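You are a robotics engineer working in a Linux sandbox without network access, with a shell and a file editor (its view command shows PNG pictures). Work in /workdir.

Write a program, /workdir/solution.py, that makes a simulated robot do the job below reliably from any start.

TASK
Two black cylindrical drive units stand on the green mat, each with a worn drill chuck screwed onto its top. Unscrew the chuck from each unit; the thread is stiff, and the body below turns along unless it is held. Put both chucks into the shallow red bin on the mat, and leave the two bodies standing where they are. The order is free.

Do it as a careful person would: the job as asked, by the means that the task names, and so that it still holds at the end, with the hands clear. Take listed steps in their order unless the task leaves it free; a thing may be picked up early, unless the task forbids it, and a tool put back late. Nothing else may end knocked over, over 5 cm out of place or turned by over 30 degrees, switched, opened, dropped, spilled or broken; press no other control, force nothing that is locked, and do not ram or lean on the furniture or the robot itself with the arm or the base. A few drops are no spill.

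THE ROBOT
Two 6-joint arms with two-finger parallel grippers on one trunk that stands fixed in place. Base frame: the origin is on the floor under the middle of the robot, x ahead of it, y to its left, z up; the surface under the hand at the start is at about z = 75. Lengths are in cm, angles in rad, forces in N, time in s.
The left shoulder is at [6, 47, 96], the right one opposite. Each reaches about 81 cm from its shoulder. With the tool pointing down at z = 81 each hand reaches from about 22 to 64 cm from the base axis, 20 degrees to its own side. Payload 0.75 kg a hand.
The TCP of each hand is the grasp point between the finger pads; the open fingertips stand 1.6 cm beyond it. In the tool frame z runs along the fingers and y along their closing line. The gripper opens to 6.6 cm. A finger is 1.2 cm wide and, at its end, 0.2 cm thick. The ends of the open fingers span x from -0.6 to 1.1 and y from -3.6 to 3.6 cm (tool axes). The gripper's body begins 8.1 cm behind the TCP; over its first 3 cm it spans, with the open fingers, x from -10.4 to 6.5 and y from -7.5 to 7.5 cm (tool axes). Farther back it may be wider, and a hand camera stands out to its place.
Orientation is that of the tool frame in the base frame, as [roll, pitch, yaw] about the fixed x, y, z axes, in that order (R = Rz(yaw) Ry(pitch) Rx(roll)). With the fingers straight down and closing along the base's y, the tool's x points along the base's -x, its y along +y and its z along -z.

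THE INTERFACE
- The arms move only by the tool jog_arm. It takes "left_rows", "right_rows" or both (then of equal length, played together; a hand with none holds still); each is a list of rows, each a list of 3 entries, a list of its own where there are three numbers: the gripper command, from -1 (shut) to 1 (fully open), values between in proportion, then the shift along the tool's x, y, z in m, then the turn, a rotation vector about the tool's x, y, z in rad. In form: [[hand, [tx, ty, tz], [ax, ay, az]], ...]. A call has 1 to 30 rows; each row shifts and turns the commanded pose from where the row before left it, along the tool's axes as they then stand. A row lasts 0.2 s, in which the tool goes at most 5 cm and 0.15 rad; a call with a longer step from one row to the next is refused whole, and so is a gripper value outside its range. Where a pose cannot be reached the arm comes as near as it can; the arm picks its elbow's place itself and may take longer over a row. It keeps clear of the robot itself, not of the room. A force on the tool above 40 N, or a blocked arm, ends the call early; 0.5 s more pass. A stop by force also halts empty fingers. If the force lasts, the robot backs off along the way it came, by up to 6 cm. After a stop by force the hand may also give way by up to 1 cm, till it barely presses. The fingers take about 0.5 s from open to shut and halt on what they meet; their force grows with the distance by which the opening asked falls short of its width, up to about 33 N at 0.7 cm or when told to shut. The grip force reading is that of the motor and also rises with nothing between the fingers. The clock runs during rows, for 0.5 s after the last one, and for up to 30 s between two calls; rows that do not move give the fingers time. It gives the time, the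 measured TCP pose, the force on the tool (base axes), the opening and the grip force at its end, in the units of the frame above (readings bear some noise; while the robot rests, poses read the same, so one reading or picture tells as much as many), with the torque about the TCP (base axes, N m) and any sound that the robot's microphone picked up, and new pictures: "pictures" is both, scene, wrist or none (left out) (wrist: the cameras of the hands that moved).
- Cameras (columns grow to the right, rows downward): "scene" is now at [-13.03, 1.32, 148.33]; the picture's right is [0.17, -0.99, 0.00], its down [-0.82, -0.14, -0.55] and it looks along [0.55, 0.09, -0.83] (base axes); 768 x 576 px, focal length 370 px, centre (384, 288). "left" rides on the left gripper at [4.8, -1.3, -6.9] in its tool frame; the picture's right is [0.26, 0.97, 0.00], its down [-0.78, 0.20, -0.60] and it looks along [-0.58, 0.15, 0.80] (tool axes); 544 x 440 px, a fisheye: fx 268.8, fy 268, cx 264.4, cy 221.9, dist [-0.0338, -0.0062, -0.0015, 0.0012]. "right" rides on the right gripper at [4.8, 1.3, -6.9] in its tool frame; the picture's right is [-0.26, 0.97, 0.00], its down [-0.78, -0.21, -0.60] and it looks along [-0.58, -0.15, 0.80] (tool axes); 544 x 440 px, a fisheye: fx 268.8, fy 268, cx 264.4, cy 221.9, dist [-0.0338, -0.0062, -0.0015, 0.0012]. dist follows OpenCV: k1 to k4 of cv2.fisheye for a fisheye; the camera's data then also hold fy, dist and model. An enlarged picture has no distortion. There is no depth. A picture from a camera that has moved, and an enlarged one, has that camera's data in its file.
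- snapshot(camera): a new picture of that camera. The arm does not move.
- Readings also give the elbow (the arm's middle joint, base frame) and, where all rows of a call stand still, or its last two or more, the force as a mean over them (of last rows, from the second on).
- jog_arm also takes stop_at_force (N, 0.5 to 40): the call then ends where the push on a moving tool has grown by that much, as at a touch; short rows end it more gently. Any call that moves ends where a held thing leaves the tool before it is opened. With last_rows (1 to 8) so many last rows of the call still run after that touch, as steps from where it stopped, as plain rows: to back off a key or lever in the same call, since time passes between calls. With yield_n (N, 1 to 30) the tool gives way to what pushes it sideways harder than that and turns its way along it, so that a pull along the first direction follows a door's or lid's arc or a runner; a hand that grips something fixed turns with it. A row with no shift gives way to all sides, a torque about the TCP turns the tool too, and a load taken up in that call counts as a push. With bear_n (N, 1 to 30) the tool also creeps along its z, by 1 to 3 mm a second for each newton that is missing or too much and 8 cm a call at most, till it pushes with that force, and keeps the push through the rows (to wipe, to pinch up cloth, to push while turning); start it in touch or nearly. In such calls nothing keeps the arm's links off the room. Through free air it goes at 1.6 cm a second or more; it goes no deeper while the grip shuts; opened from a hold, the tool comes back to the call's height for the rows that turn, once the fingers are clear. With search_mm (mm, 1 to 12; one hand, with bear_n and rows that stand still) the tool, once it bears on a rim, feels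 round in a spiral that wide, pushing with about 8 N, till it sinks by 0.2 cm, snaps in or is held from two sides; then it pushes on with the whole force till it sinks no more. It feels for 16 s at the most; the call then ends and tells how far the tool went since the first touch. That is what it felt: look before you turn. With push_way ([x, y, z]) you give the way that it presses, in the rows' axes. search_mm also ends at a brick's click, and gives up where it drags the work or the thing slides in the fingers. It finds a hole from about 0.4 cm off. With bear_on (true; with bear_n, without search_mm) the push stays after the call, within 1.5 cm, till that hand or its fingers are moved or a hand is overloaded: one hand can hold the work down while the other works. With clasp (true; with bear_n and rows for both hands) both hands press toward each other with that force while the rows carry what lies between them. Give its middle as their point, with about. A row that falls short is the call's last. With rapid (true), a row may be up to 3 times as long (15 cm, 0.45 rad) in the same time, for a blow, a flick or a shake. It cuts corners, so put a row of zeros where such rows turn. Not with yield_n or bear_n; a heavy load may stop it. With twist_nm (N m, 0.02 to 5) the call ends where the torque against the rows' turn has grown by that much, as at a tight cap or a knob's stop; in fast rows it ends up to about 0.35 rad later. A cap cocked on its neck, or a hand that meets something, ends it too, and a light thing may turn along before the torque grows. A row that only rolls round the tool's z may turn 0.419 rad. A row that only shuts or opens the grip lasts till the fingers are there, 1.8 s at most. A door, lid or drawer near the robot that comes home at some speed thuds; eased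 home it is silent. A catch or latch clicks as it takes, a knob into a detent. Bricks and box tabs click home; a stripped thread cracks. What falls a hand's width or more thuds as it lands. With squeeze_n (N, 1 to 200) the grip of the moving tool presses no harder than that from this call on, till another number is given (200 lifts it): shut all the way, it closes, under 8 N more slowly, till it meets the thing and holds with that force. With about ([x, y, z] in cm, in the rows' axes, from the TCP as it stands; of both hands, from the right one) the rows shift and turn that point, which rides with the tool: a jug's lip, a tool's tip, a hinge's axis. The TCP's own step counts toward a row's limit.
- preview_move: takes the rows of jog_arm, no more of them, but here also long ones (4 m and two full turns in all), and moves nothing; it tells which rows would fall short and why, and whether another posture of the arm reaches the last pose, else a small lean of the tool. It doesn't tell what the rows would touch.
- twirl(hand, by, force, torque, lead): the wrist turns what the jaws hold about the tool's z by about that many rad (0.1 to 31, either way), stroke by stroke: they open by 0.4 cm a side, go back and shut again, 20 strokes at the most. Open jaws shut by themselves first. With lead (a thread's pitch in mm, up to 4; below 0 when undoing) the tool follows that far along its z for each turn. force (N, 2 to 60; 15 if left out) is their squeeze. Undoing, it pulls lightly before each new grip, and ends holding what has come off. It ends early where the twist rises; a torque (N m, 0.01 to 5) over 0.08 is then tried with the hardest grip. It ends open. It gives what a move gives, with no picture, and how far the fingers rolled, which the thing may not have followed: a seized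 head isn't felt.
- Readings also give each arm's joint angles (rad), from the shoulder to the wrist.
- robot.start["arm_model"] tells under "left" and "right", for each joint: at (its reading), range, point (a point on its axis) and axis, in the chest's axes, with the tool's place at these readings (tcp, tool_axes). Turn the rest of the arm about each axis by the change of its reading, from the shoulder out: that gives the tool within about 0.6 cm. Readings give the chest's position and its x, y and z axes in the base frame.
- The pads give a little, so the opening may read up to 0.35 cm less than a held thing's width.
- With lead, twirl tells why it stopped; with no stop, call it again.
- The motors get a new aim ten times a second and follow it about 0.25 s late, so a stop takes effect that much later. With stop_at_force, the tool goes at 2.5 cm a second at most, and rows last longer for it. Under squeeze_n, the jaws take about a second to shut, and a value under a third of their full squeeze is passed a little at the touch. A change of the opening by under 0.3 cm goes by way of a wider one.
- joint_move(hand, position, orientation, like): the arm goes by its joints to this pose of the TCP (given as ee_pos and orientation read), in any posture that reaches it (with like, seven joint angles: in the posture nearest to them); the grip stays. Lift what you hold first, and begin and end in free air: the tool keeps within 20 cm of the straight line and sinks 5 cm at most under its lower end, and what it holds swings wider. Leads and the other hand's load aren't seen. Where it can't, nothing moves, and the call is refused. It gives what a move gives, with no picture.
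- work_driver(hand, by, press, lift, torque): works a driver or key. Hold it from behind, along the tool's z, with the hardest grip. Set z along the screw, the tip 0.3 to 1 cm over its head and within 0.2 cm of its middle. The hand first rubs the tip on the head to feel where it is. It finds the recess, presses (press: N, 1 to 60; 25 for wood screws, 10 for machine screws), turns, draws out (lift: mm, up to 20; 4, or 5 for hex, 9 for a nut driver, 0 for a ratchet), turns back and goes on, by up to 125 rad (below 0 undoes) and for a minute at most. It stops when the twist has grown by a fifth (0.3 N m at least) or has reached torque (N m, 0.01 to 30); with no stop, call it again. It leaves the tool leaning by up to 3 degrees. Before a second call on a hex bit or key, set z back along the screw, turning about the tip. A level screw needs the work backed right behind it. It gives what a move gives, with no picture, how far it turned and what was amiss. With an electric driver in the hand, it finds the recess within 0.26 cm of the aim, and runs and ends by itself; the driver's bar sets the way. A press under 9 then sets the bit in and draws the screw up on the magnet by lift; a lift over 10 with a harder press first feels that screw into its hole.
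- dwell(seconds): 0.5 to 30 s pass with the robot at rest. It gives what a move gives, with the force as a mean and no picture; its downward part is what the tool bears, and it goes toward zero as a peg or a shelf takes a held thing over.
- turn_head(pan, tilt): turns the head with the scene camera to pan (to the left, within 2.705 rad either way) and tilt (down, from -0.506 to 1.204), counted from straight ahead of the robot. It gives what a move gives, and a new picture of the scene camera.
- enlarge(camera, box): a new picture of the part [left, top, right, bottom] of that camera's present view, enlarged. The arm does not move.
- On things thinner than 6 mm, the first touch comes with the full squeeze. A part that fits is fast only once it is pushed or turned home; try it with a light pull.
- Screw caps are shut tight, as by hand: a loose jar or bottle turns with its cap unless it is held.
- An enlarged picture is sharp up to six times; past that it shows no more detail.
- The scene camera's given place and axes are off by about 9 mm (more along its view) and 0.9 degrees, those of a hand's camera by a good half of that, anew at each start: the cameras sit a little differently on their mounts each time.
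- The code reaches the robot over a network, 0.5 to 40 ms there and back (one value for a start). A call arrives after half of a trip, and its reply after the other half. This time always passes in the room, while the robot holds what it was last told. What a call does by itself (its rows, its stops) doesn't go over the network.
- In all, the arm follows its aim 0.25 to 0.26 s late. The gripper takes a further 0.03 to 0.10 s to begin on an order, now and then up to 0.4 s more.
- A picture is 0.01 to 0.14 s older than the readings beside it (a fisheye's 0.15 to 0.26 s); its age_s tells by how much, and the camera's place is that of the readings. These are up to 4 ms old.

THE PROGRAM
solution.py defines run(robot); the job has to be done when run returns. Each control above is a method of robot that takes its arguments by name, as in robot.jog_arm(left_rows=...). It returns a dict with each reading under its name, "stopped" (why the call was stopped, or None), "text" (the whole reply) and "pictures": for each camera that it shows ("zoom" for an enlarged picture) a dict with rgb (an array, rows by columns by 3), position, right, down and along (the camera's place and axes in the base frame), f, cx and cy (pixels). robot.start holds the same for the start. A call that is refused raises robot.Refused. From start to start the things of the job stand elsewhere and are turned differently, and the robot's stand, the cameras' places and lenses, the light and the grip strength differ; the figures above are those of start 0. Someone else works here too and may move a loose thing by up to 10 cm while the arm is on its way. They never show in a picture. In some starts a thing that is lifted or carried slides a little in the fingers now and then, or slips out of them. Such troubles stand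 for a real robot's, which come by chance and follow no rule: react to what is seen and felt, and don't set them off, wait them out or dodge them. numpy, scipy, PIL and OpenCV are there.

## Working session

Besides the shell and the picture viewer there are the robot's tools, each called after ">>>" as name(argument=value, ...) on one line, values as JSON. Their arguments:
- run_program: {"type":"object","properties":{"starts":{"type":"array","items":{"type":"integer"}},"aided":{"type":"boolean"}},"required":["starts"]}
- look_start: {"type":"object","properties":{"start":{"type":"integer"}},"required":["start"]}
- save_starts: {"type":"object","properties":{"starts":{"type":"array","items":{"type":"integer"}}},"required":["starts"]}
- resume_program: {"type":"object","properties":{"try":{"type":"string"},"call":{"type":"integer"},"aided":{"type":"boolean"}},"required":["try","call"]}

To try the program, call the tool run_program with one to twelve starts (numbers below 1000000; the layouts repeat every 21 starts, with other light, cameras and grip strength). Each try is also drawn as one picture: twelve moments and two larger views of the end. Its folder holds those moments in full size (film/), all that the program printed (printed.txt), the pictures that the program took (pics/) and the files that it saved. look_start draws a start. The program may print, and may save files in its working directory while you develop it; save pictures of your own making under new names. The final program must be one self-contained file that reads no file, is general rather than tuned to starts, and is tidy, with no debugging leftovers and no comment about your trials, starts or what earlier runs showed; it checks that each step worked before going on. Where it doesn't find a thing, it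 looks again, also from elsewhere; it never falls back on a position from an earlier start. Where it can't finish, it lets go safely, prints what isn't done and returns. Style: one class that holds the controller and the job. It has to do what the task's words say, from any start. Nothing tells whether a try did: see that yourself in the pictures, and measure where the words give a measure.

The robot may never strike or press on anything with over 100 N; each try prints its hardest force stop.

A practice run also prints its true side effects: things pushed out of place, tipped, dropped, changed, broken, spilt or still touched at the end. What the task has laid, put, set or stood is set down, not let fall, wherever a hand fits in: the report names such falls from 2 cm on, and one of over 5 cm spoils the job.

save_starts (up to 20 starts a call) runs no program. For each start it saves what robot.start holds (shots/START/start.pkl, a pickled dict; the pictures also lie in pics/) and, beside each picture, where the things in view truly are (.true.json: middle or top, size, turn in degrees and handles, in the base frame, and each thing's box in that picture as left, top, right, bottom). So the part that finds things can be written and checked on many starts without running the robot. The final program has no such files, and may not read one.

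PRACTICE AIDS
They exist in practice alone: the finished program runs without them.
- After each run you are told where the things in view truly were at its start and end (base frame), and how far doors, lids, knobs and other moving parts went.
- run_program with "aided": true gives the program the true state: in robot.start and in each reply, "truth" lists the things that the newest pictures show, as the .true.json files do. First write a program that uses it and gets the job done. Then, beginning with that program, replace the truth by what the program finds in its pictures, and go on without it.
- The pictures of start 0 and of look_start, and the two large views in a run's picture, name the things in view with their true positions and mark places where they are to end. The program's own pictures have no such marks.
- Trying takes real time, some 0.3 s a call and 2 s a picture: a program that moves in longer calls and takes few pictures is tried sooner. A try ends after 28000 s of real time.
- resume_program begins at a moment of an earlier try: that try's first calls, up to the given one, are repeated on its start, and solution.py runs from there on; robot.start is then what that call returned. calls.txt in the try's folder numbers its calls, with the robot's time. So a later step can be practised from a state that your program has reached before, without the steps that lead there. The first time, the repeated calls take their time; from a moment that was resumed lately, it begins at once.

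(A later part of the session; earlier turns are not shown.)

View /workdir/pics/mont0.png

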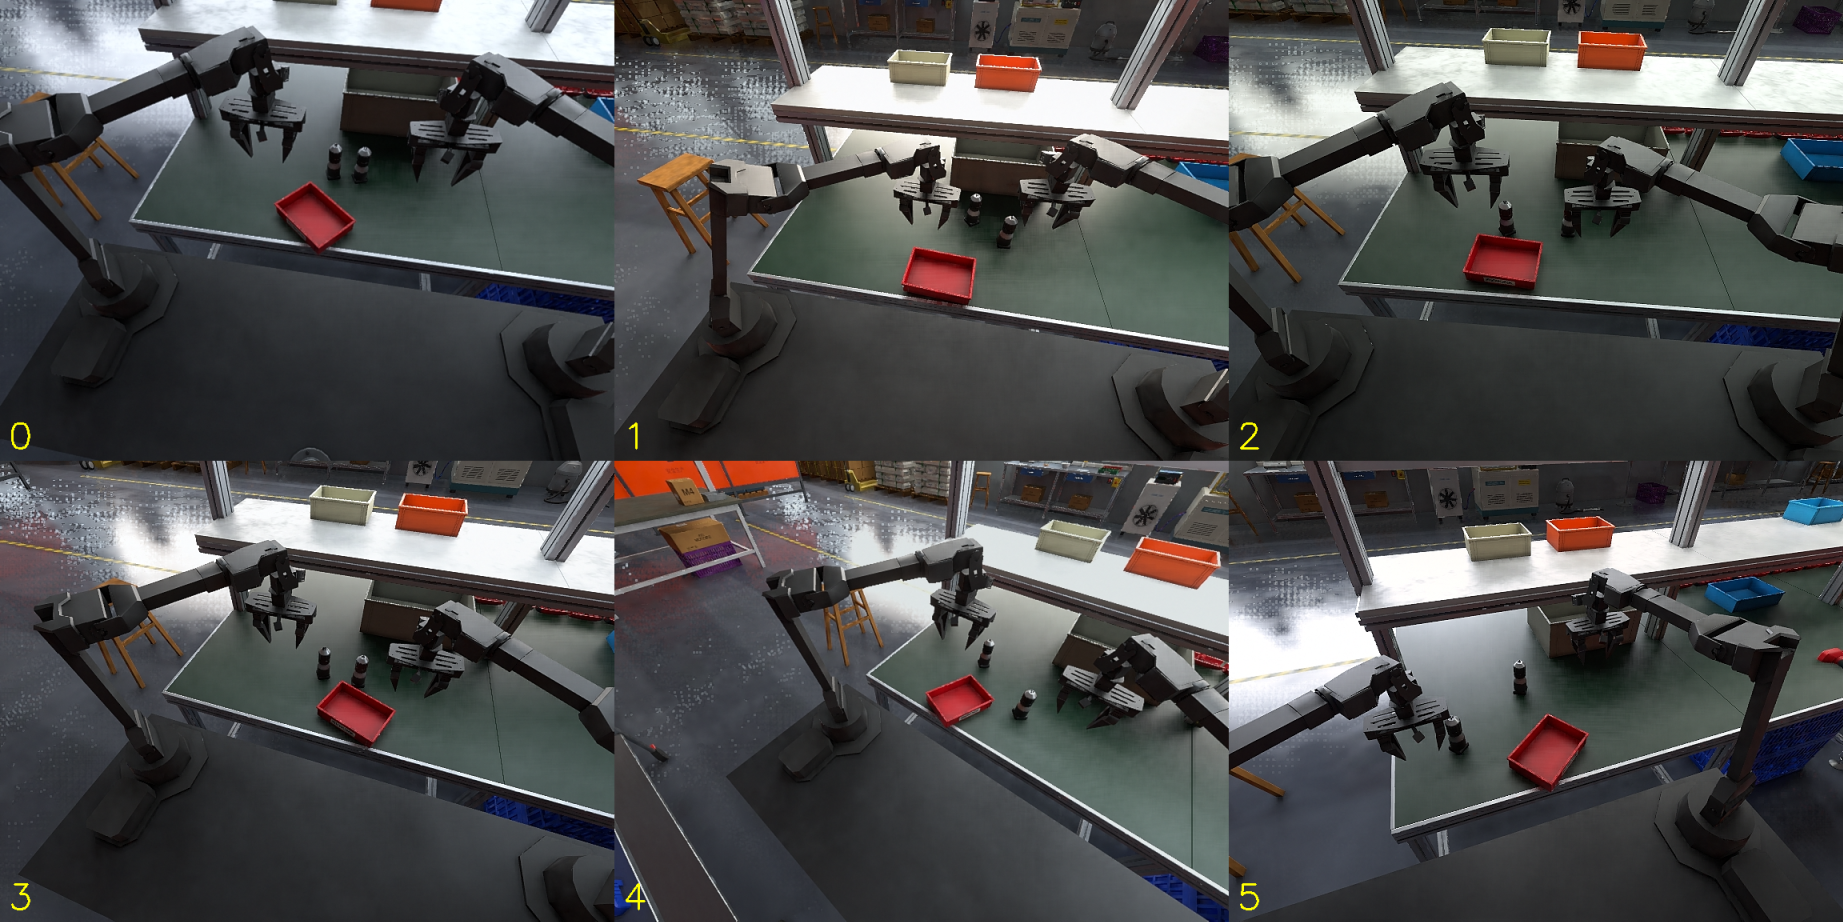

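View /workdir/pics/mont1.png

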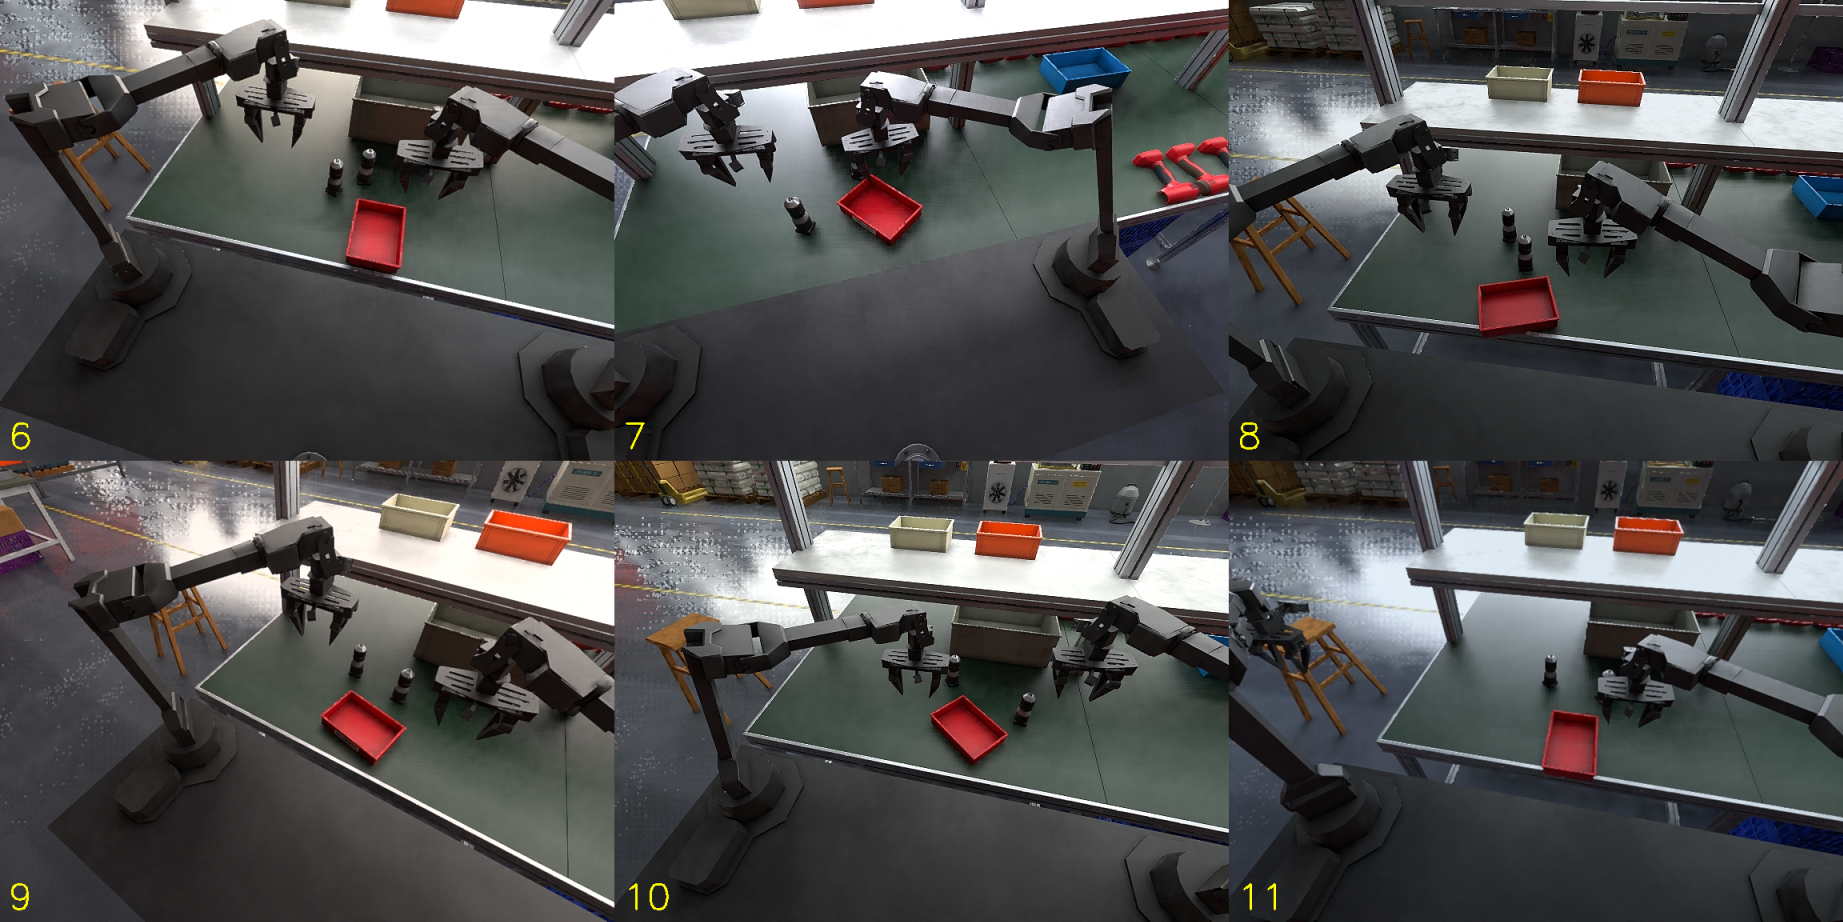

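View /workdir/pics/mont2.png

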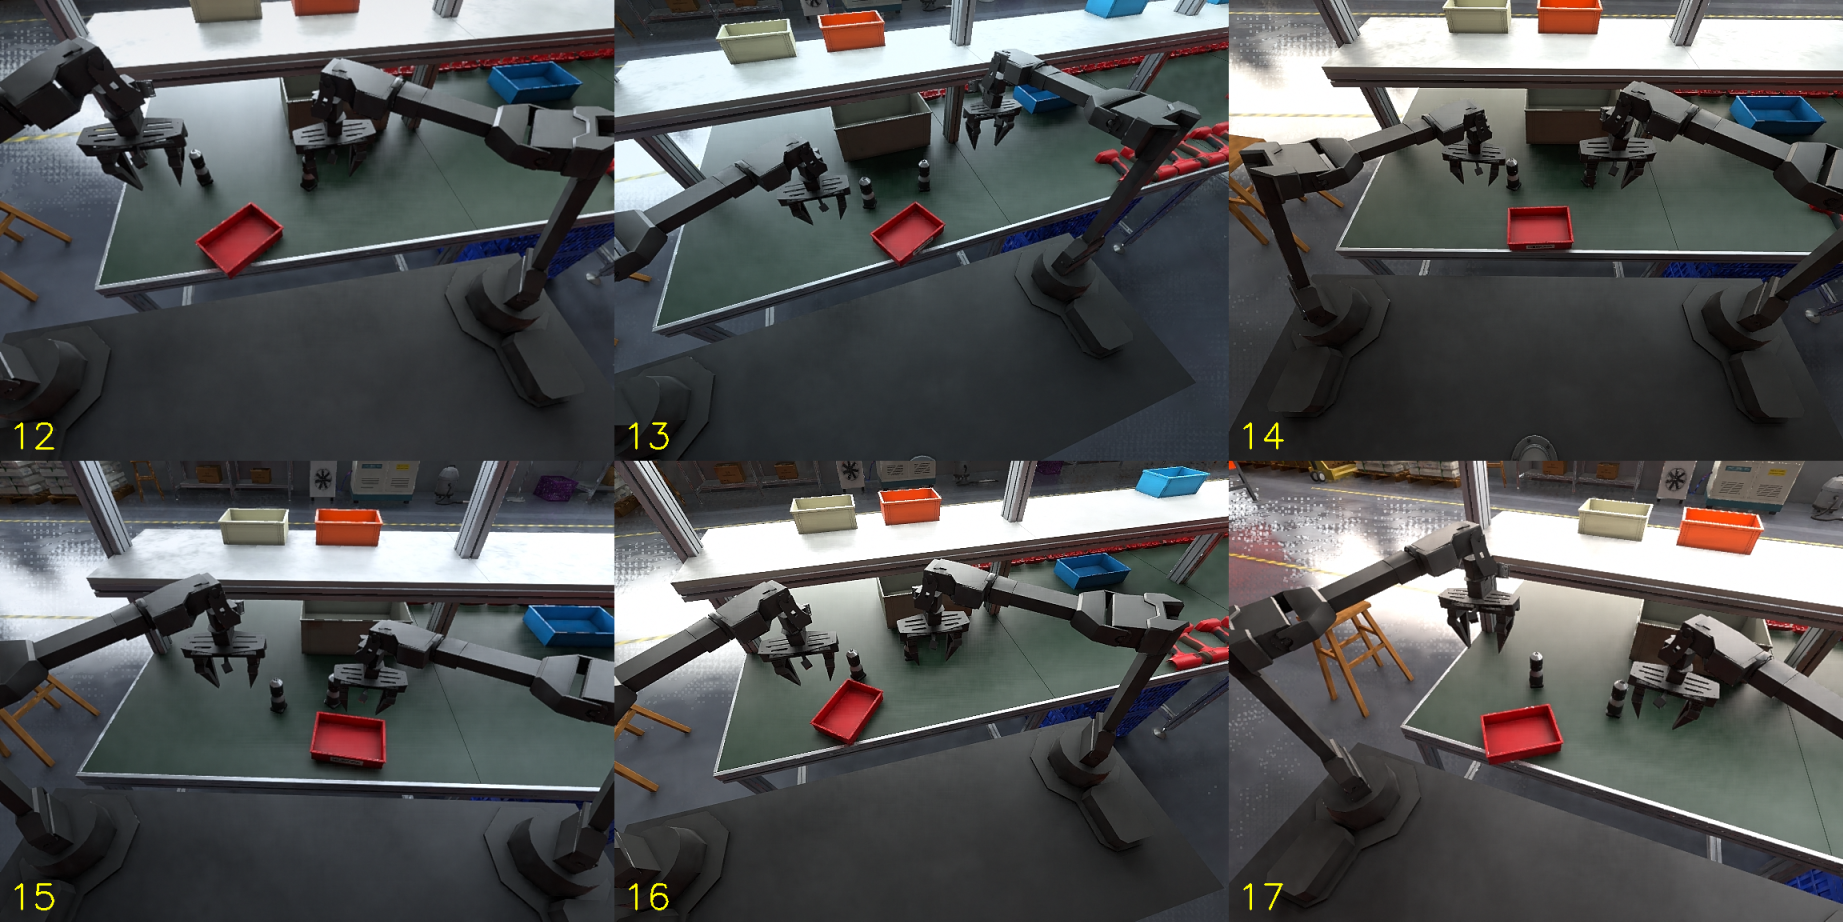

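View /workdir/pics/mont3.png

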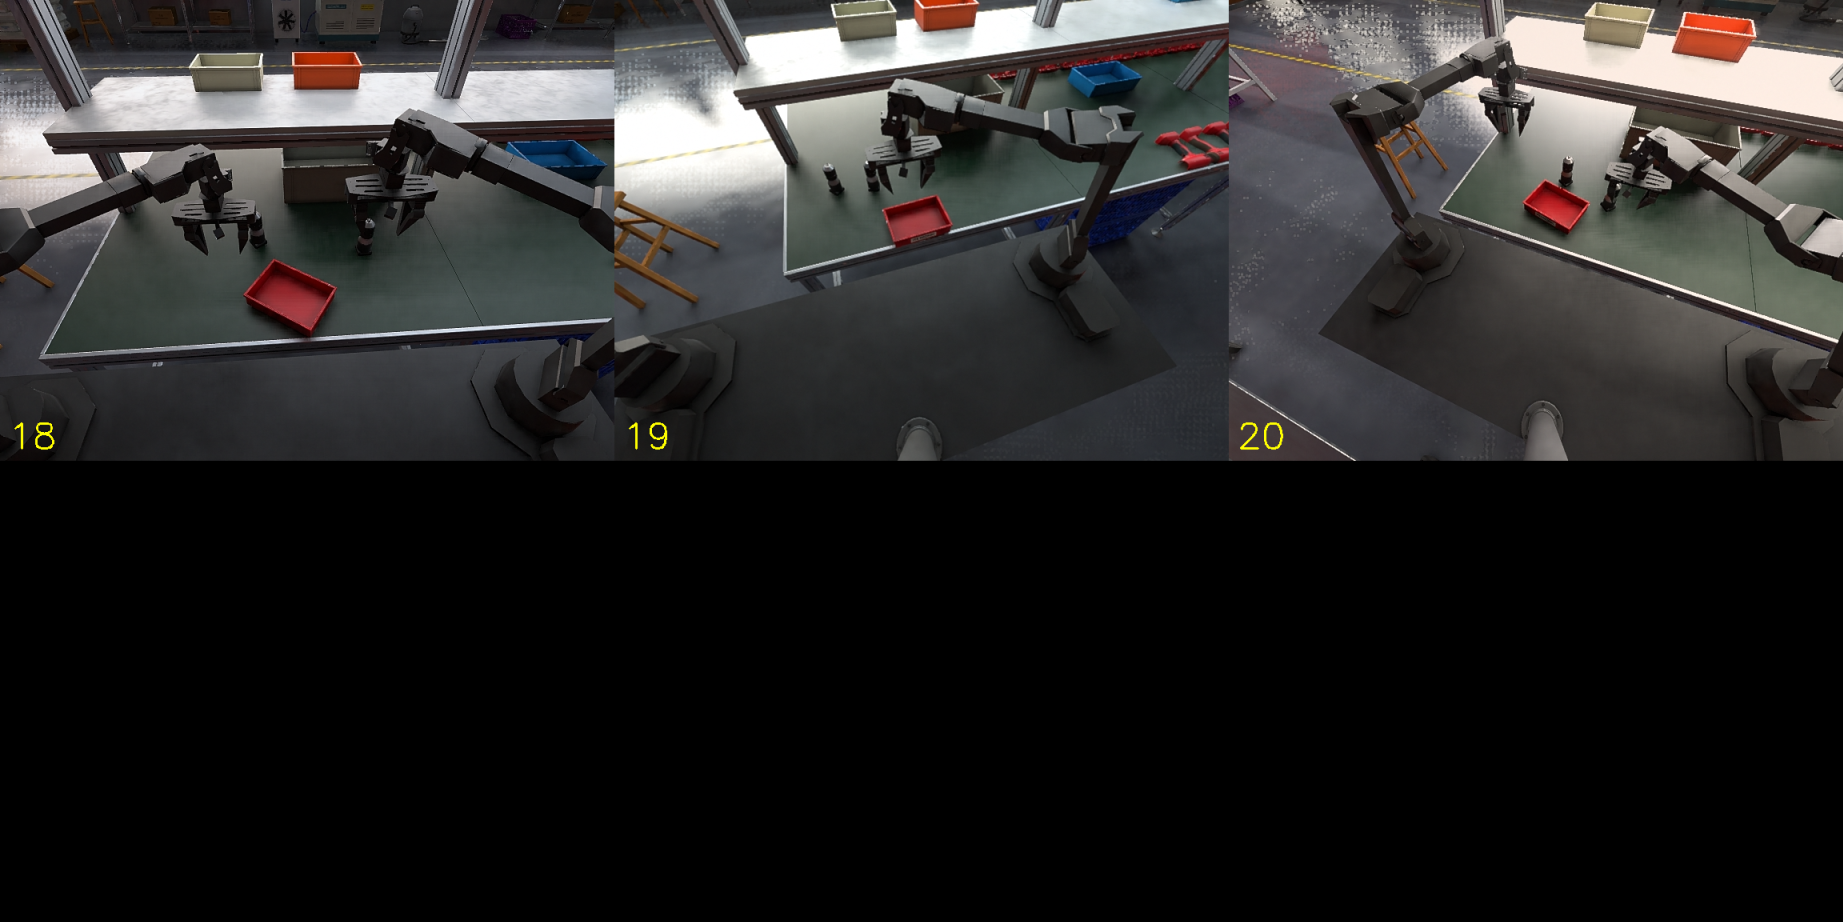

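```bash
cd /workdir; cat > solution.py <<'EOF'
import numpy as np, cv2
def run(robot):
    r=robot.enlarge(camera='scene', box=[385,160,485,240])
    print({k:v for k,v in r.items() if k!='pictures'})
    print({k:v for k,v in r['pictures']['zoom'].items() if k!='rgb'}, r['pictures']['zoom']['rgb'].shape)
    r=robot.enlarge(camera='scene', box=[250,40,410,220])
    r=robot.enlarge(camera='right', box=[330,210,440,310])
    print({k:v for k,v in r['pictures']['zoom'].items() if k!='rgb'}, r['pictures']['zoom']['rgb'].shape)
    rows=[[1,[0,0,0],[0,0,0.15]]]*10
    r=robot.preview_move(left_rows=rows)
    print(r)
    r=robot.preview_move(left_rows=[[1,[-0.4,0,0],[0,0,0]]])
    print(r)
    r=robot.jog_arm(left_rows=rows, right_rows=[[1,[0,0,0],[0,0.12,0]]]*10, pictures='both')
    print({k:v for k,v in r.items() if k!='pictures'})
    r=robot.enlarge(camera='scene', box=[250,40,410,220])
    r=robot.enlarge(camera='scene', box=[470,40,700,260])
EOF
```

```text
(no output)
```

>>> run_program(starts=[0], aided=true)

```text
start 0: the program ran to its end; ended at 3 s after 8 calls; force stops 1, the hardest at 40 N; side effects: none; picture: runs/004_start0/film.png
truly, at the start (base frame, cm): drive unit middle [59.9, 4.7, 78.6], turned -162.0 degrees; keyless chuck middle [59.9, 4.7, 85.5], turned -162.0 degrees; parts bin middle [39.7, 8.3, 77.3], turned -131.0 degrees; drive unit middle [59.8, -4.4, 78.6], turned -159.0 degrees; keyless chuck middle [59.8, -4.4, 85.5], turned -159.0 degrees
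truly, at the end (base frame, cm): drive unit middle [59.9, 4.7, 78.6], turned -162.0 degrees; keyless chuck middle [59.9, 4.7, 85.5], turned -162.0 degrees; parts bin middle [39.7, 8.3, 77.3], turned -131.0 degrees; drive unit middle [59.8, -4.4, 78.6], turned -159.0 degrees; keyless chuck middle [59.8, -4.4, 85.5], turned -159.0 degrees
its end (1 is at the shoulder); short by 0.1 cm and 0.105 rad)\nleft joints allow a turn about the tool's z of: [2.793, -3.142]\nright joints allow a turn about the tool's z of: [2.094, -3.84]\nchest position: [0.01, -0.01, 95.98]\nchest axes: [[1.0, 0.0, 0.0], [0.0, 1.0, 0.0], [0.0, 0.0, 1.0]]\nhead pan, tilt: [0.171, 0.983]\nstops so far: 1, the hardest at 40 N\nstopped in row 8 (right hand): the force on the tool passed its limit at 40 N (the readings are from after the stop); the commanded pose is now the measured one", 'clock': 2.9, 'left_ee_pos': [30.95, 17.31, 108.64], 'left_orientation': [-3.14, -0.01, 2.103], 'left_ft_force': [1.2, -2.8, 2.0], 'left_wrist_torque': [0.12, 0.01, -0.04], 'left_grip_width': 6.6, 'left_grasp_force': 0.0, 'left_joint angles': [0.873, 0.11, 0.0, 1.346, 0.0, 1.698, -0.168], 'left_elbow': [11.84, 39.87, 125.18], 'right_ee_pos': [31.89, -15.34, 106.44], 'right_orientation': [3.11, -0.703, 3.138], 'right_ft_force': [1.3, 1.1, 0.4], 'right_wrist_torque': [0.24, -0.18, -0.11], 'right_grip_width': 6.59, 'right_grasp_force': 0.0, 'right_joint angles': [0.674, 0.506, 0.0, 0.988, 0.536, 2.143, 0.867], 'right_elbow': [21.59, -34.81, 119.28], 'right hand out of reach, approached as far as the arm can': 'row 7 (row 7: joint 5 at its end (1 is at the shoulder); short by 0.1 cm and 0.105 rad)', "left joints allow a turn about the tool's z of": [2.793, -3.142], "right joints allow a turn about the tool's z of": [2.094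, -3.84], 'chest position': [0.01, -0.01, 95.98], 'chest axes': [[1.0, 0.0, 0.0], [0.0, 1.0, 0.0], [0.0, 0.0, 1.0]], 'head pan, tilt': [0.171, 0.983], 'stops so far': '1, the hardest at 40 N', 'stopped in row 8 (right hand)': 'the force on the tool passed its limit at 40 N (the readings are from after the stop); the commanded pose is now the measured one', 'truth': [{'name': 'drive unit', 'centre': [59.9, 4.7, 78.6], 'size': [4.6, 4.6, 7.2], 'yaw': -162.0, 'tilt': 0, 'foot_top_z': [75.0, 82.2]}, {'name': 'keyless chuck', 'centre': [59.9, 4.7, 85.5], 'size': [4.2, 4.1, 6.3], 'yaw': -162.0, 'tilt': 0, 'foot_top_z': [82.3, 88.6]}, {'name': 'parts bin', 'centre': [39.7, 8.3, 77.3], 'size': [20.0, 14.0, 4.5], 'yaw': -131.0, 'tilt': 0, 'foot_top_z': [75.0, 79.6]}, {'name': 'drive unit', 'centre': [59.8, -4.4, 78.6], 'size': [4.6, 4.6, 7.2], 'yaw': -159.0, 'tilt': 0, 'foot_top_z': [75.0, 82.2]}, {'name': 'keyless chuck', 'centre': [59.8, -4.4, 85.5], 'size': [4.2, 4.1, 6.3], 'yaw': -159.0, 'tilt': 0, 'foot_top_z': [82.3, 88.6]}]}
```

```bash
cd /workdir; ls -R runs/004_start0; cat runs/004_start0/calls.txt; cut -c1-1500 runs/004_start0/printed.txt | sed -n 2,5p
```

```text
runs/004_start0:
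calls.txt
film
film.png
pics
printed.txt
solution.py

runs/004_start0/film:
00_0s.png
01_0s.png
02_0s.png
03_3s.png
04_3s.png
05_3s.png
06_3s.png
07_3s.png
08_3s.png
09_3s.png
10_3s.png
11_3s.png

runs/004_start0/pics:
000_left.json
000_left.png
000_right.json
000_right.png
000_scene.json
000_scene.png
001_zoom.json
001_zoom.png
002_zoom.json
002_zoom.png
003_zoom.json
003_zoom.png
006_left.json
006_left.png
006_right.json
006_right.png
006_scene.json
006_scene.png
007_zoom.json
007_zoom.png
008_zoom.json
008_zoom.png
1 0.1 s enlarge
2 0.1 s enlarge
3 0.2 s enlarge
4 0.2 s preview_move
5 0.3 s preview_move
6 2.9 s jog_arm
7 3.0 s enlarge
8 3.0 s enlarge
{'position': array([-13.03,   1.32, 148.33]), 'right': array([ 0.1698, -0.9855,  0.    ]), 'down': array([-0.82  , -0.1413, -0.5546]), 'along': array([ 0.5465,  0.0942, -0.8321]), 'f': 2664.8, 'cx': 16.8, 'cy': 921.6, 'age_s': 0.052} (576, 768, 3)
{'position': array([ 26.85, -14.7 , 113.69]), 'right': array([ 0.2547,  0.9669, -0.0106]), 'down': array([ 0.7797, -0.1989,  0.5937]), 'along': array([ 0.572 , -0.1594, -0.8047]), 'f': 942.6, 'cx': -235.7, 'cy': 100.7, 'age_s': 0.226} (544, 544, 3)
{'stopped': None, 'text': 'every row is in reach', 'every row is in reach': '', 'truth': [{'name': 'drive unit', 'centre': [59.9, 4.7, 78.6], 'size': [4.6, 4.6, 7.2], 'yaw': -162.0, 'tilt': 0, 'foot_top_z': [75.0, 82.2]}, {'name': 'keyless chuck', 'centre': [59.9, 4.7, 85.5], 'size': [4.2, 4.1, 6.3], 'yaw': -162.0, 'tilt': 0, 'foot_top_z': [82.3, 88.6]}, {'name': 'parts bin', 'centre': [39.7, 8.3, 77.3], 'size': [20.0, 14.0, 4.5], 'yaw': -131.0, 'tilt': 0, 'foot_top_z': [75.0, 79.6]}, {'name': 'drive unit', 'centre': [59.8, -4.4, 78.6], 'size': [4.6, 4.6, 7.2], 'yaw': -159.0, 'tilt': 0, 'foot_top_z': [75.0, 82.2]}, {'name': 'keyless chuck',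 'centre': [59.8, -4.4, 85.5], 'size': [4.2, 4.1, 6.3], 'yaw': -159.0, 'tilt': 0, 'foot_top_z': [82.3, 88.6]}], 'pictures': {}}
{'stopped': None, 'text': 'left hand would fall short: row 1 (row 1: joint 5 at its end (1 is at the shoulder); short by 23.7 cm and 0.0 rad; no clear posture reaches the last pose from here)', 'left hand would fall short': 'row 1 (row 1: joint 5 at its end (1 is at the shoulder); short by 23.7 cm and 0.0 rad; no clear posture reaches the last pose from here)', 'truth': [{'name': 'drive unit', 'centre': [59.9, 4.7, 78.6], 'size': [4.6, 4.6, 7.2], 'yaw': -162.0, 'tilt': 0, 'foot_top_z': [75.0, 82.2]}, {'name': 'keyless chuck', 'centre': [59.9, 4.7, 85.5], 'size': [4.2, 4.1, 6.3], 'yaw': -162.0, 'tilt': 0, 'foot_top_z': [82.3, 88.6]}, {'name': 'parts bin', 'centre': [39.7, 8.3, 77.3], 'size': [20.0, 14.0, 4.5], 'yaw': -131.0, 'tilt': 0, 'foot_top_z': [75.0, 79.6]}, {'name': 'drive unit', 'centre': [59.8, -4.4, 78.6], 'size': [4.6, 4.6, 7.2], 'yaw': -159.0, 'tilt': 0, 'foot_top_z': [75.0, 82.2]}, {'name': 'keyless chuck', 'centre': [59.8, -4.4, 85.5], 'size': [4.2, 4.1, 6.3], 'yaw': -159.0, 'tilt': 0, 'foot_top_z': [82.3, 88.6]}], 'pictures': {}}
```

View /workdir/runs/004_start0/pics/001_zoom.png

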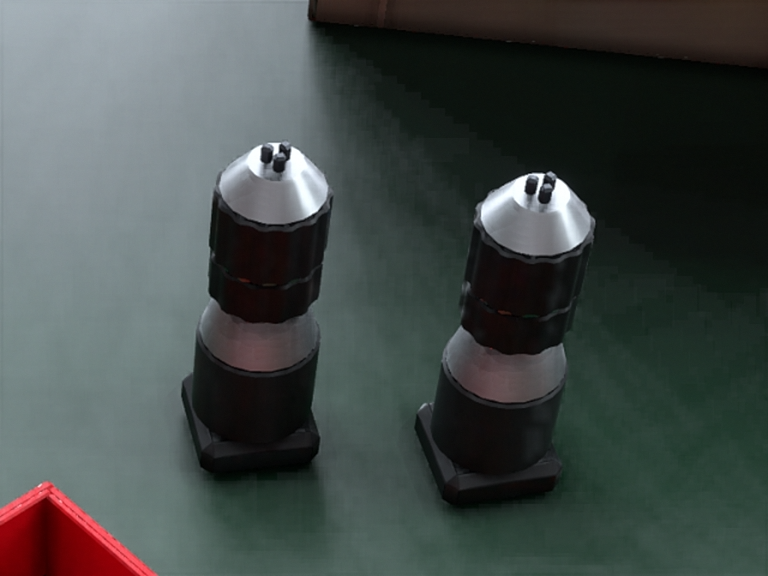

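View /workdir/runs/004_start0/pics/007_zoom.png

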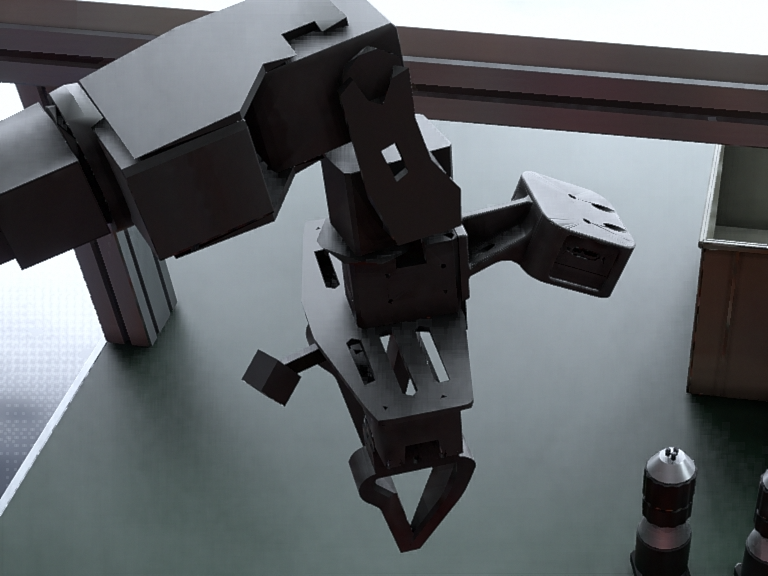

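View /workdir/runs/004_start0/film.png

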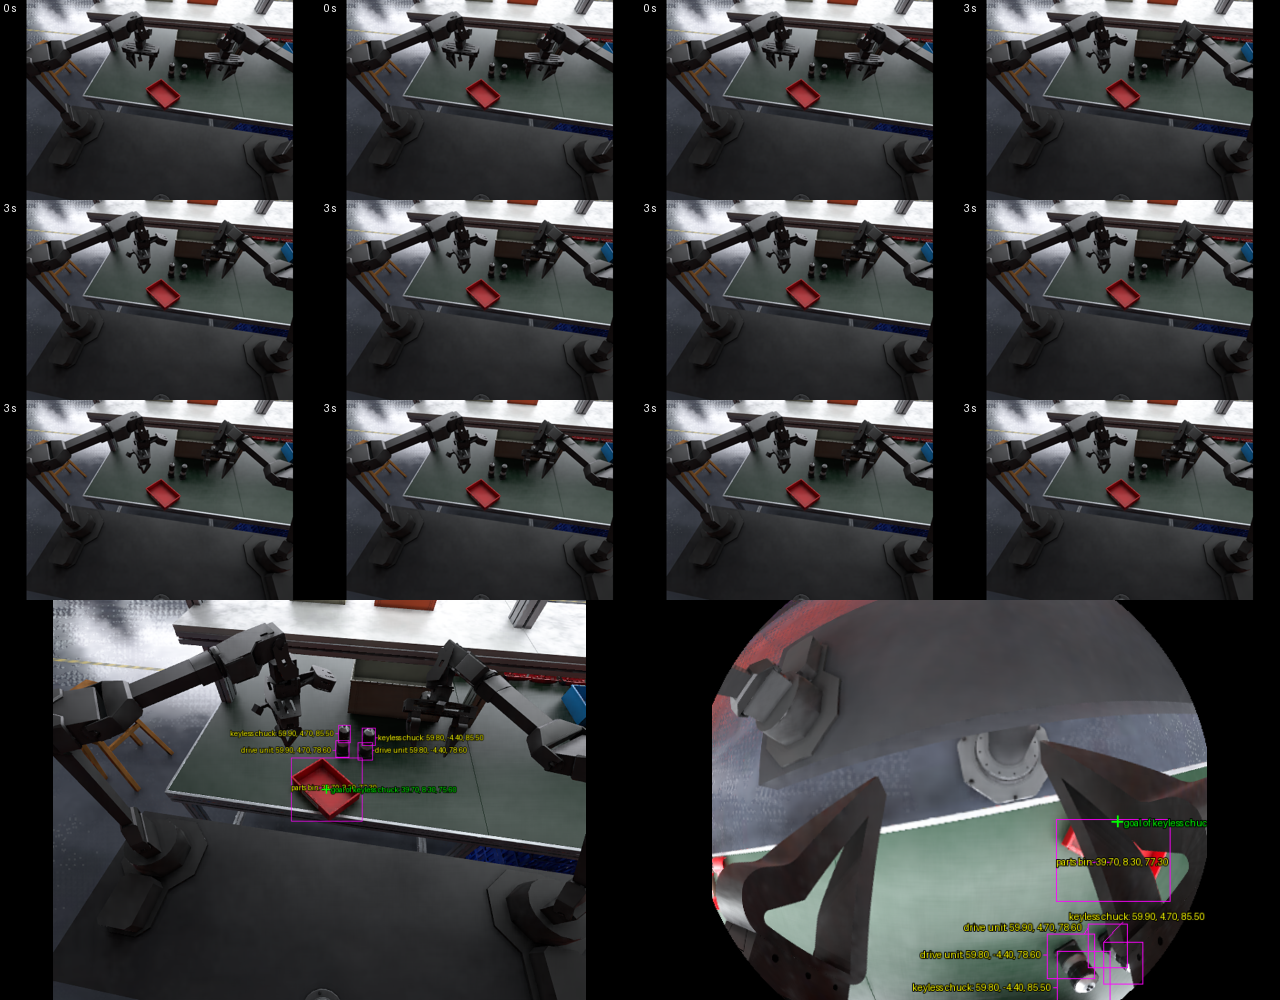

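```bash
cd /workdir; mkdir -p dev; cat > dev/kin0.py <<'EOF'
import pickle, numpy as np
from scipy.spatial.transform import Rotation as Rot
np.set_printoptions(precision=3,suppress=True)
for st in (0,11):
  s=pickle.load(open(f'shots/{st}/start.pkl','rb'))
  for h in ('left','right'):
    m=s['arm_model'][h]
    P=np.array(m['point']);A=np.array(m['axis']);q=np.array(m['at'])
    T=np.array(m['tcp']);R=np.array(m['tool_axes']).T
    for i in range(7):
        if i==2: continue
        Q=Rot.from_rotvec(-q[i]*A[i]/np.linalg.norm(A[i])).as_matrix()
        for j in range(i+1,7):
            P[j]=P[i]+Q@(P[j]-P[i]);A[j]=Q@A[j]
        T=P[i]+Q@(T-P[i]);R=Q@R
    print(h);print(np.hstack([P,A]));print(T);print(R)
EOF
python3 dev/kin0.py | head -48
```

```text
left
[[ 6.    47.    -4.8    0.     0.    -1.   ]
 [ 6.    47.     0.     0.     1.     0.   ]
 [ 6.    47.     0.     0.     0.     0.   ]
 [11.953 46.995 29.996  0.     1.     0.   ]
 [11.949 47.    50.004  0.     0.    -1.   ]
 [11.951 47.001 59.993  0.     1.     0.   ]
 [11.953 46.999 70.464 -0.     0.    -1.   ]]
[11.942 46.998 79.965]
[[ 1.     0.001 -0.001]
 [-0.001  1.    -0.   ]
 [ 0.001  0.     1.   ]]
right
[[  6.    -47.     -4.81    0.      0.      1.   ]
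 [  6.    -47.      0.      0.      1.      0.   ]
 [  6.    -47.      0.      0.      0.      0.   ]
 [ 11.952 -47.003  30.      0.      1.      0.   ]
 [ 11.953 -47.004  50.     -0.     -0.      1.   ]
 [ 11.948 -47.004  60.001  -0.      1.      0.   ]
 [ 11.944 -47.004  70.481  -0.     -0.      1.   ]]
[ 11.939 -47.001  79.982]
[[ 1.    -0.001 -0.001]
 [ 0.001  1.    -0.   ]
 [ 0.001  0.     1.   ]]
left
[[ 6.    47.    -4.8    0.     0.    -1.   ]
 [ 6.    47.    -0.     0.     1.     0.   ]
 [ 6.    47.    -0.     0.     0.     0.   ]
 [11.956 47.005 30.     0.     1.    -0.   ]
 [11.961 47.003 49.999 -0.     0.    -1.   ]
 [11.958 46.999 60.002 -0.     1.    -0.   ]
 [11.957 47.003 70.479 -0.    -0.    -1.   ]]
[11.946 46.995 79.976]
[[ 1.     0.001 -0.001]
 [-0.001  1.     0.   ]
 [ 0.001 -0.     1.   ]]
right
[[  6.    -47.     -4.81    0.      0.      1.   ]
 [  6.    -47.      0.      0.      1.      0.   ]
 [  6.    -47.      0.      0.      0.      0.   ]
 [ 11.96  -47.002  30.006   0.      1.      0.   ]
 [ 11.97  -47.     50.      0.      0.      1.   ]
 [ 11.969 -47.004  60.      0.      1.     -0.   ]
 [ 11.969 -46.994  70.471   0.      0.      1.   ]]
[ 11.956 -46.998  79.972]
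[[ 1.    -0.001 -0.001]
 [ 0.001  1.     0.   ]
 [ 0.001 -0.     1.   ]]
```

```bash
cd /workdir; cat > dev/base.py <<'EOF'
import numpy as np, cv2, pickle
from scipy.spatial.transform import Rotation as Rot
np.set_printoptions(precision=2,suppress=True,linewidth=200)
def Rz(a): c,s=np.cos(a),np.sin(a); return np.array([[c,-s,0],[s,c,0],[0,0,1.]])
def Ry(a): c,s=np.cos(a),np.sin(a); return np.array([[c,0,s],[0,1.,0],[-s,0,c]])
def rv(R): return Rot.from_matrix(R).as_rotvec()
def rm(v): return Rot.from_rotvec(v).as_matrix()
UP=np.hypot(5.955,30); BEND=np.arctan2(5.955,30); FORE=30.; HAND=19.97
LO=np.array([-3.05,-1.815,0.035,-3.05,-1.83,-3.05]); HI=np.array([3.05,1.2217,3.1,3.05,2.199,3.05])
SH={'left':np.array([6,47,96.]),'right':np.array([6,-47,96.])}
SG={'left':np.array([-1,1,1,-1,1,-1.]),'right':np.ones(6)}
def fk(h,q):
    A=Rz(q[0]); e=SH[h]+A@Ry(q[1]+BEND)@[0,0,UP]
    B=A@Ry(q[1]+q[2]); w=e+B[:,2]*FORE
    R=B@Rz(q[3])@Ry(q[4])@Rz(q[5])
    return w+HAND*R[:,2],R
def ik(h,p,R):
    w=p-HAND*R[:,2]-SH[h]; r=np.hypot(w[0],w[1]); d=np.linalg.norm(w)
    c=(d*d-UP*UP-FORE*FORE)/(2*UP*FORE)
    if abs(c)>1: return []
    g=np.arccos(c); q0=np.arctan2(w[1],w[0])
    q1=np.arctan2(r,w[2])-np.arctan2(FORE*np.sin(g),UP+FORE*np.cos(g))-BEND; q2=g+BEND
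    M=(Rz(q0)@Ry(q1+q2)).T@R
    out=[]
    for s in (1,-1):
        q4=s*np.arccos(np.clip(M[2,2],-1,1))
        q=np.array([q0,q1,q2,np.arctan2(s*M[1,2],s*M[0,2]),q4,np.arctan2(s*M[2,1],-s*M[2,0])])
        if (q>=LO).all() and (q<=HI).all(): out.append(q)
    return out
def aim(az,pitch,roll=0.):
    return Rz(az)@Ry(np.pi/2+pitch)@Rz(roll)
class X:
    def __init__(s,robot):
        s.r=robot; s.log=[]; s.take(robot.start,'start')
        s.cmd={h:s.pose(h) for h in SH}; s.g={h:1. for h in SH}
    def take(s,r,name,args=None):
        if 'left_ee_pos' in r: s.s=r
        if 'truth' in r and r['truth']: s.truth=r['truth']
        s.log.append((name,args,{k:v for k,v in r.items() if k!='pictures'}))
        pickle.dump(s.log,open('log.pkl','wb'))
        std=('left_','right_','chest','head','clock','left joints','right joints','pictures')
        ex=[l for l in r['text'].split('\n') if not l.startswith(std)]
        if ex: print('   >>',len(s.log)-1,name,' | '.join(ex)[:700])
        return r
    def call(s,name,**k): return s.take(getattr(s.r,name)(**k),name,k)
    def pose(s,h): return np.array(s.s[h+'_ee_pos']),Rot.from_euler('xyz',s.s[h+'_orientation']).as_matrix()
    def q(s,h): return np.delete(np.array(s.s[h+'_joint angles']),2)*SG[h]
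    def show(s,h,tag=''):
        p,R=s.pose(h); c,C=s.cmd[h]
        print(len(s.log)-1,tag,h,'t',s.s['clock'],'p',p,'err',p-c,'rot',np.degrees(rv(R@C.T)),'F',s.s[h+'_ft_force'],'T',s.s[h+'_wrist_torque'],'w',s.s[h+'_grip_width'],s.s[h+'_grasp_force'],'q',s.q(h))
    def follow(s,h,poses,g=None,**k):
        if g is not None: s.g[h]=g
        rows=[]; p,R=s.cmd[h]
        for P,Q in poses:
            rows.append([float(s.g[h]),(R.T@(P-p)/100).tolist(),rv(R.T@Q).tolist()]); p,R=P,Q
        pics=k.pop('pictures',None)
        for i in range(0,len(rows),30):
            kk=dict(k)
            if pics and i+30>=len(rows): kk['pictures']=pics
            r=s.call('jog_arm',**{h+'_rows':rows[i:i+30]},**kk)
            if r['stopped'] or 'commanded pose is now' in r['text']:
                print('   STOPPED',r['stopped']); s.cmd[h]=s.pose(h); return r
        s.cmd[h]=(p,R); return r
    def line(s,h,P,Q=None,step=2.,rstep=.1,g=None,hold=0,**k):
        p,R=s.cmd[h]; Q=R if Q is None else Q; P=np.array(P,float); v=rv(R.T@Q)
        n=max(1,int(np.ceil(max(np.linalg.norm(P-p)/step,np.linalg.norm(v)/rstep))))
        return s.follow(h,[(p+(P-p)*t,R@rm(v*t)) for t in np.arange(1,n+1)/n]+[(P,Q)]*hold,g,**k)
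    def jmove(s,h,P,Q,q=None,**k):
        q0=s.q(h)
        if q is None:
            sol=ik(h,np.array(P,float),Q); q=min(sol,key=lambda a:np.abs(a-q0).sum())
        n=2
        while True:
            ps=[fk(h,q0+(q-q0)*t) for t in np.arange(0,n+1)/n]; ps[0]=s.cmd[h]
            if all(np.linalg.norm(a[0]-b[0])<3.5 and np.linalg.norm(rv(a[1].T@b[1]))<.12 for a,b in zip(ps,ps[1:])) or n>200: break
            n+=1
        return s.follow(h,ps[1:],**k)
    def settle(s,h,P,Q,n=3,tol=.1):
        for i in range(n):
            p,R=s.pose(h); c,C=s.cmd[h]
            if np.linalg.norm(P-p)<tol: break
            s.line(h,c+P-p,Q@R.T@C); s.show(h,'settle err %s'%(s.pose(h)[0]-P))
    def grip(s,h,g,**k): return s.follow(h,[s.cmd[h]],g,**k)
    def project(s,pic,P):
        d=np.array(P)-pic['position']; v=np.array([d@pic['right'],d@pic['down'],d@pic['along']])
        return np.array([pic['cx'],pic['cy']])+pic['f']*v[:2]/v[2]
    def zoom(s,P,half):
        pic=s.scene; u=s.project(pic,P); r=half*pic['f']/np.linalg.norm(np.array(P)-pic['position'])
        return s.call('enlarge',camera='scene',box=[int(max(0,u[0]-r*4/3)),int(max(0,u[1]-r)),int(min(768,u[0]+r*4/3)),int(min(576,u[1]+r))])
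EOF
cat > dev/e1.py <<'EOF'
def run(robot):
    x=X(robot); x.scene=robot.start['pictures']['scene']
    x.jmove('right',[30,-50,105],aim(0,np.pi/2)); x.show('right')
    cam=x.scene['position']; P=np.array([45,8,100.])
    d=P-cam; d/=np.linalg.norm(d)
    # tool y along the view, z to the right
    z=np.cross(d,[0,0,1]); z/=np.linalg.norm(z)
    for y in (d,-d):
        R=np.c_[np.cross(y,z),y,z]
        print(ik('left',P,R))
    R=np.c_[np.cross(d,z),d,z]
    x.jmove('left',P,R); x.show('left'); x.settle('left',P,R)
    x.zoom(P-7*z,12)
    R2=R@Rz(np.pi/2)
    x.line('left',x.cmd['left'][0],x.cmd['left'][1]@Rz(np.pi/2)); x.show('left')
    x.zoom(P-7*z,12)
    x.grip('left',0.3); x.show('left')
    x.zoom(P-3*z,7)
    x.call('snapshot',camera='left')
    x.grip('left',-1); x.show('left')
    x.call('snapshot',camera='left')
EOF
cat dev/base.py dev/e1.py > solution.py
```

```text
(no output)
```

>>> run_program(starts=[0], aided=true)

```text
start 0: the program ran to its end; ended at 16 s after 13 calls; force stops 0; side effects: none; picture: runs/005_start0/film.png
truly, at the start (base frame, cm): drive unit middle [59.9, 4.7, 78.6], turned -162.0 degrees; keyless chuck middle [59.9, 4.7, 85.5], turned -162.0 degrees; parts bin middle [39.7, 8.3, 77.3], turned -131.0 degrees; drive unit middle [59.8, -4.4, 78.6], turned -159.0 degrees; keyless chuck middle [59.8, -4.4, 85.5], turned -159.0 degrees
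truly, at the end (base frame, cm): drive unit middle [59.9, 4.7, 78.6], turned -162.0 degrees; keyless chuck middle [59.9, 4.7, 85.5], turned -162.0 degrees; parts bin middle [39.7, 8.3, 77.3], turned -131.0 degrees; drive unit middle [59.8, -4.4, 78.6], turned -159.0 degrees; keyless chuck middle [59.8, -4.4, 85.5], turned -159.0 degrees
1  right t 3.2 p [ 30.25 -49.97 104.76] err [ 0.25  0.03 -0.24] rot [0.89 0.8  0.08] F [12.3, -1.0, 6.9] T [-0.02, 0.35, -0.01] w 6.59 0.1 q [-0.13 -0.37  1.99  0.01  1.54 -0.13]
[array([-0.48,  0.47,  1.82, -1.99,  1.14,  1.7 ]), array([-0.48,  0.47,  1.82,  1.15, -1.14, -1.44])]
[array([-0.48,  0.47,  1.82, -1.99,  1.14, -1.44]), array([-0.48,  0.47,  1.82,  1.15, -1.14,  1.7 ])]
2  left t 8.2 p [ 45.07   7.86 100.77] err [ 0.07 -0.14  0.77] rot [-0.32 -0.64  0.32] F [2.3, -2.0, 4.8] T [0.07, 0.02, 0.24] w 6.6 0.0 q [-0.48  0.46  1.82  1.14 -1.13 -1.44]
3 settle err [-0.06 -0.02 -0.13] left t 9.1 p [44.94  7.98 99.87] err [ 0.01 -0.16  0.64] rot [-0.21 -0.54 -0.11] F [0.2, -2.4, 4.6] T [0.26, 0.05, 0.25] w 6.6 0.0 q [-0.48  0.48  1.82  1.16 -1.14 -1.44]
4 settle err [ 0.02  0.02 -0.14] left t 9.8 p [45.02  8.02 99.86] err [ 0.03 -0.14  0.5 ] rot [-0.41 -0.35 -0.26] F [4.7, -3.4, 4.3] T [0.35, 0.01, 0.14] w 6.6 0.1 q [-0.48  0.48  1.82  1.15 -1.15 -1.44]
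5 settle err [ 0.01  0.08 -0.29] left t 10.5 p [45.01  8.08 99.71] err [ 0.04 -0.06  0.21] rot [-0.43 -0.04 -0.14] F [7.4, -2.8, 1.7] T [-0.12, -0.03, -0.3] w 6.6 0.0 q [-0.48  0.48  1.83  1.14 -1.14 -1.44]
   >> 6 enlarge 4.92 times; it has an f, cx and cy of its own
7  left t 14.3 p [44.97  8.09 99.47] err [-0.   -0.05 -0.03] rot [ 0.01  0.66 -0.29] F [0.9, 0.4, 0.5] T [-0.31, 0.01, -0.12] w 6.6 0.1 q [-0.48  0.48  1.83  1.15 -1.14  0.12]
   >> 8 enlarge 4.92 times; it has an f, cx and cy of its own
9  left t 15.3 p [45.02  8.07 99.52] err [ 0.05 -0.07  0.02] rot [-0.04  0.37  0.01] F [0.7, -0.3, 0.2] T [0.07, 0.09, 0.22] w 4.32 0.1 q [-0.48  0.48  1.83  1.15 -1.13  0.13]
   >> 10 enlarge 8.44 times; it has an f, cx and cy of its own
   >> 11 snapshot taken
12  left t 16.4 p [45.02  8.07 99.52] err [ 0.05 -0.07  0.02] rot [-0.01  0.09 -0.1 ] F [0.1, -0.6, 1.3] T [0.17, 0.05, 0.17] w 0.02 24.3 q [-0.48  0.48  1.83  1.15 -1.13  0.13]
   >> 13 snapshot taken
```

```bash
cd /workdir; cat > dev/grid.py <<'EOF'
import sys,json,pickle,cv2,numpy as np
sys.path.insert(0,'dev'); from base import *
run='runs/005_start0'
log=pickle.load(open(run+'/log.pkl','rb'))
out=[]
for n,plane in ((6,'x'),(8,'y'),(10,'y')):
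    im=cv2.imread(f'{run}/pics/{n:03d}_zoom.png'); im=(255*(im/255.)**0.6).astype(np.uint8)
    c={k:np.array(v) for k,v in json.load(open(f'{run}/pics/{n:03d}_zoom.json')).items()}
    s=[l[2] for l in log[:n+1] if 'left_ee_pos' in l[2]][-1]
    p=np.array(s['left_ee_pos']);R=Rot.from_euler('xyz',s['left_orientation']).as_matrix()
    def pr(a,z):
        P=p+R@([a,0,z] if plane=='x' else [0,a,z]); d=P-c['position']; v=np.array([d@c['right'],d@c['down'],d@c['along']])
        return tuple(int(round(t)) for t in np.array([c['cx'],c['cy']])+c['f']*v[:2]/v[2])
    for a in range(-12,13,2):
        for z in range(-22,5,2):
            cv2.circle(im,pr(a,z),2 if (a or z) else 5,(0,255,255) if a and z%10 else (0,0,255),-1)
    out.append(im)
cv2.imwrite('pics/g.png',np.hstack(out[:2])); cv2.imwrite('pics/g2.png',np.hstack([out[2][:440],cv2.imread(run+'/pics/011_left.png'),cv2.imread(run+'/pics/013_left.png')]))
EOF
python3 dev/grid.py
```

```text
[ WARN:0@0.330] global loadsave.cpp:275 findDecoder imread_('runs/005_start0/pics/006_zoom.png'): can't open/read file: check file path/integrity
Traceback (most recent call last):
  File "/workdir/dev/grid.py", line 7, in <module>
    im=cv2.imread(f'{run}/pics/{n:03d}_zoom.png'); im=(255*(im/255.)**0.6).astype(np.uint8)
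                                                            ~~^~~~~
TypeError: unsupported operand type(s) for /: 'NoneType' and 'float'
```

View /workdir/pics/g.png

```text
The path /workdir/pics/g.png does not exist. Please provide a valid path.
```

View /workdir/pics/g2.png

```text
The path /workdir/pics/g2.png does not exist. Please provide a valid path.
```

```bash
cd /workdir; ls runs/005_start0 runs/005_start0/pics; cat runs/005_start0/calls.txt
```

```text
runs/005_start0:
calls.txt
film
film.png
log.pkl
pics
printed.txt
solution.py

runs/005_start0/pics:
000_left.json
000_left.png
000_right.json
000_right.png
000_scene.json
000_scene.png
007_zoom.json
007_zoom.png
010_zoom.json
010_zoom.png
012_zoom.json
012_zoom.png
013_left.json
013_left.png
015_left.json
015_left.png
1 3.2 s jog_arm
2 8.2 s jog_arm
3 9.1 s jog_arm
4 9.8 s jog_arm
5 10.5 s jog_arm
6 10.6 s enlarge
7 14.3 s jog_arm
8 14.4 s enlarge
9 15.3 s jog_arm
10 15.4 s enlarge
11 15.4 s snapshot
12 16.4 s jog_arm
13 16.4 s snapshot
```

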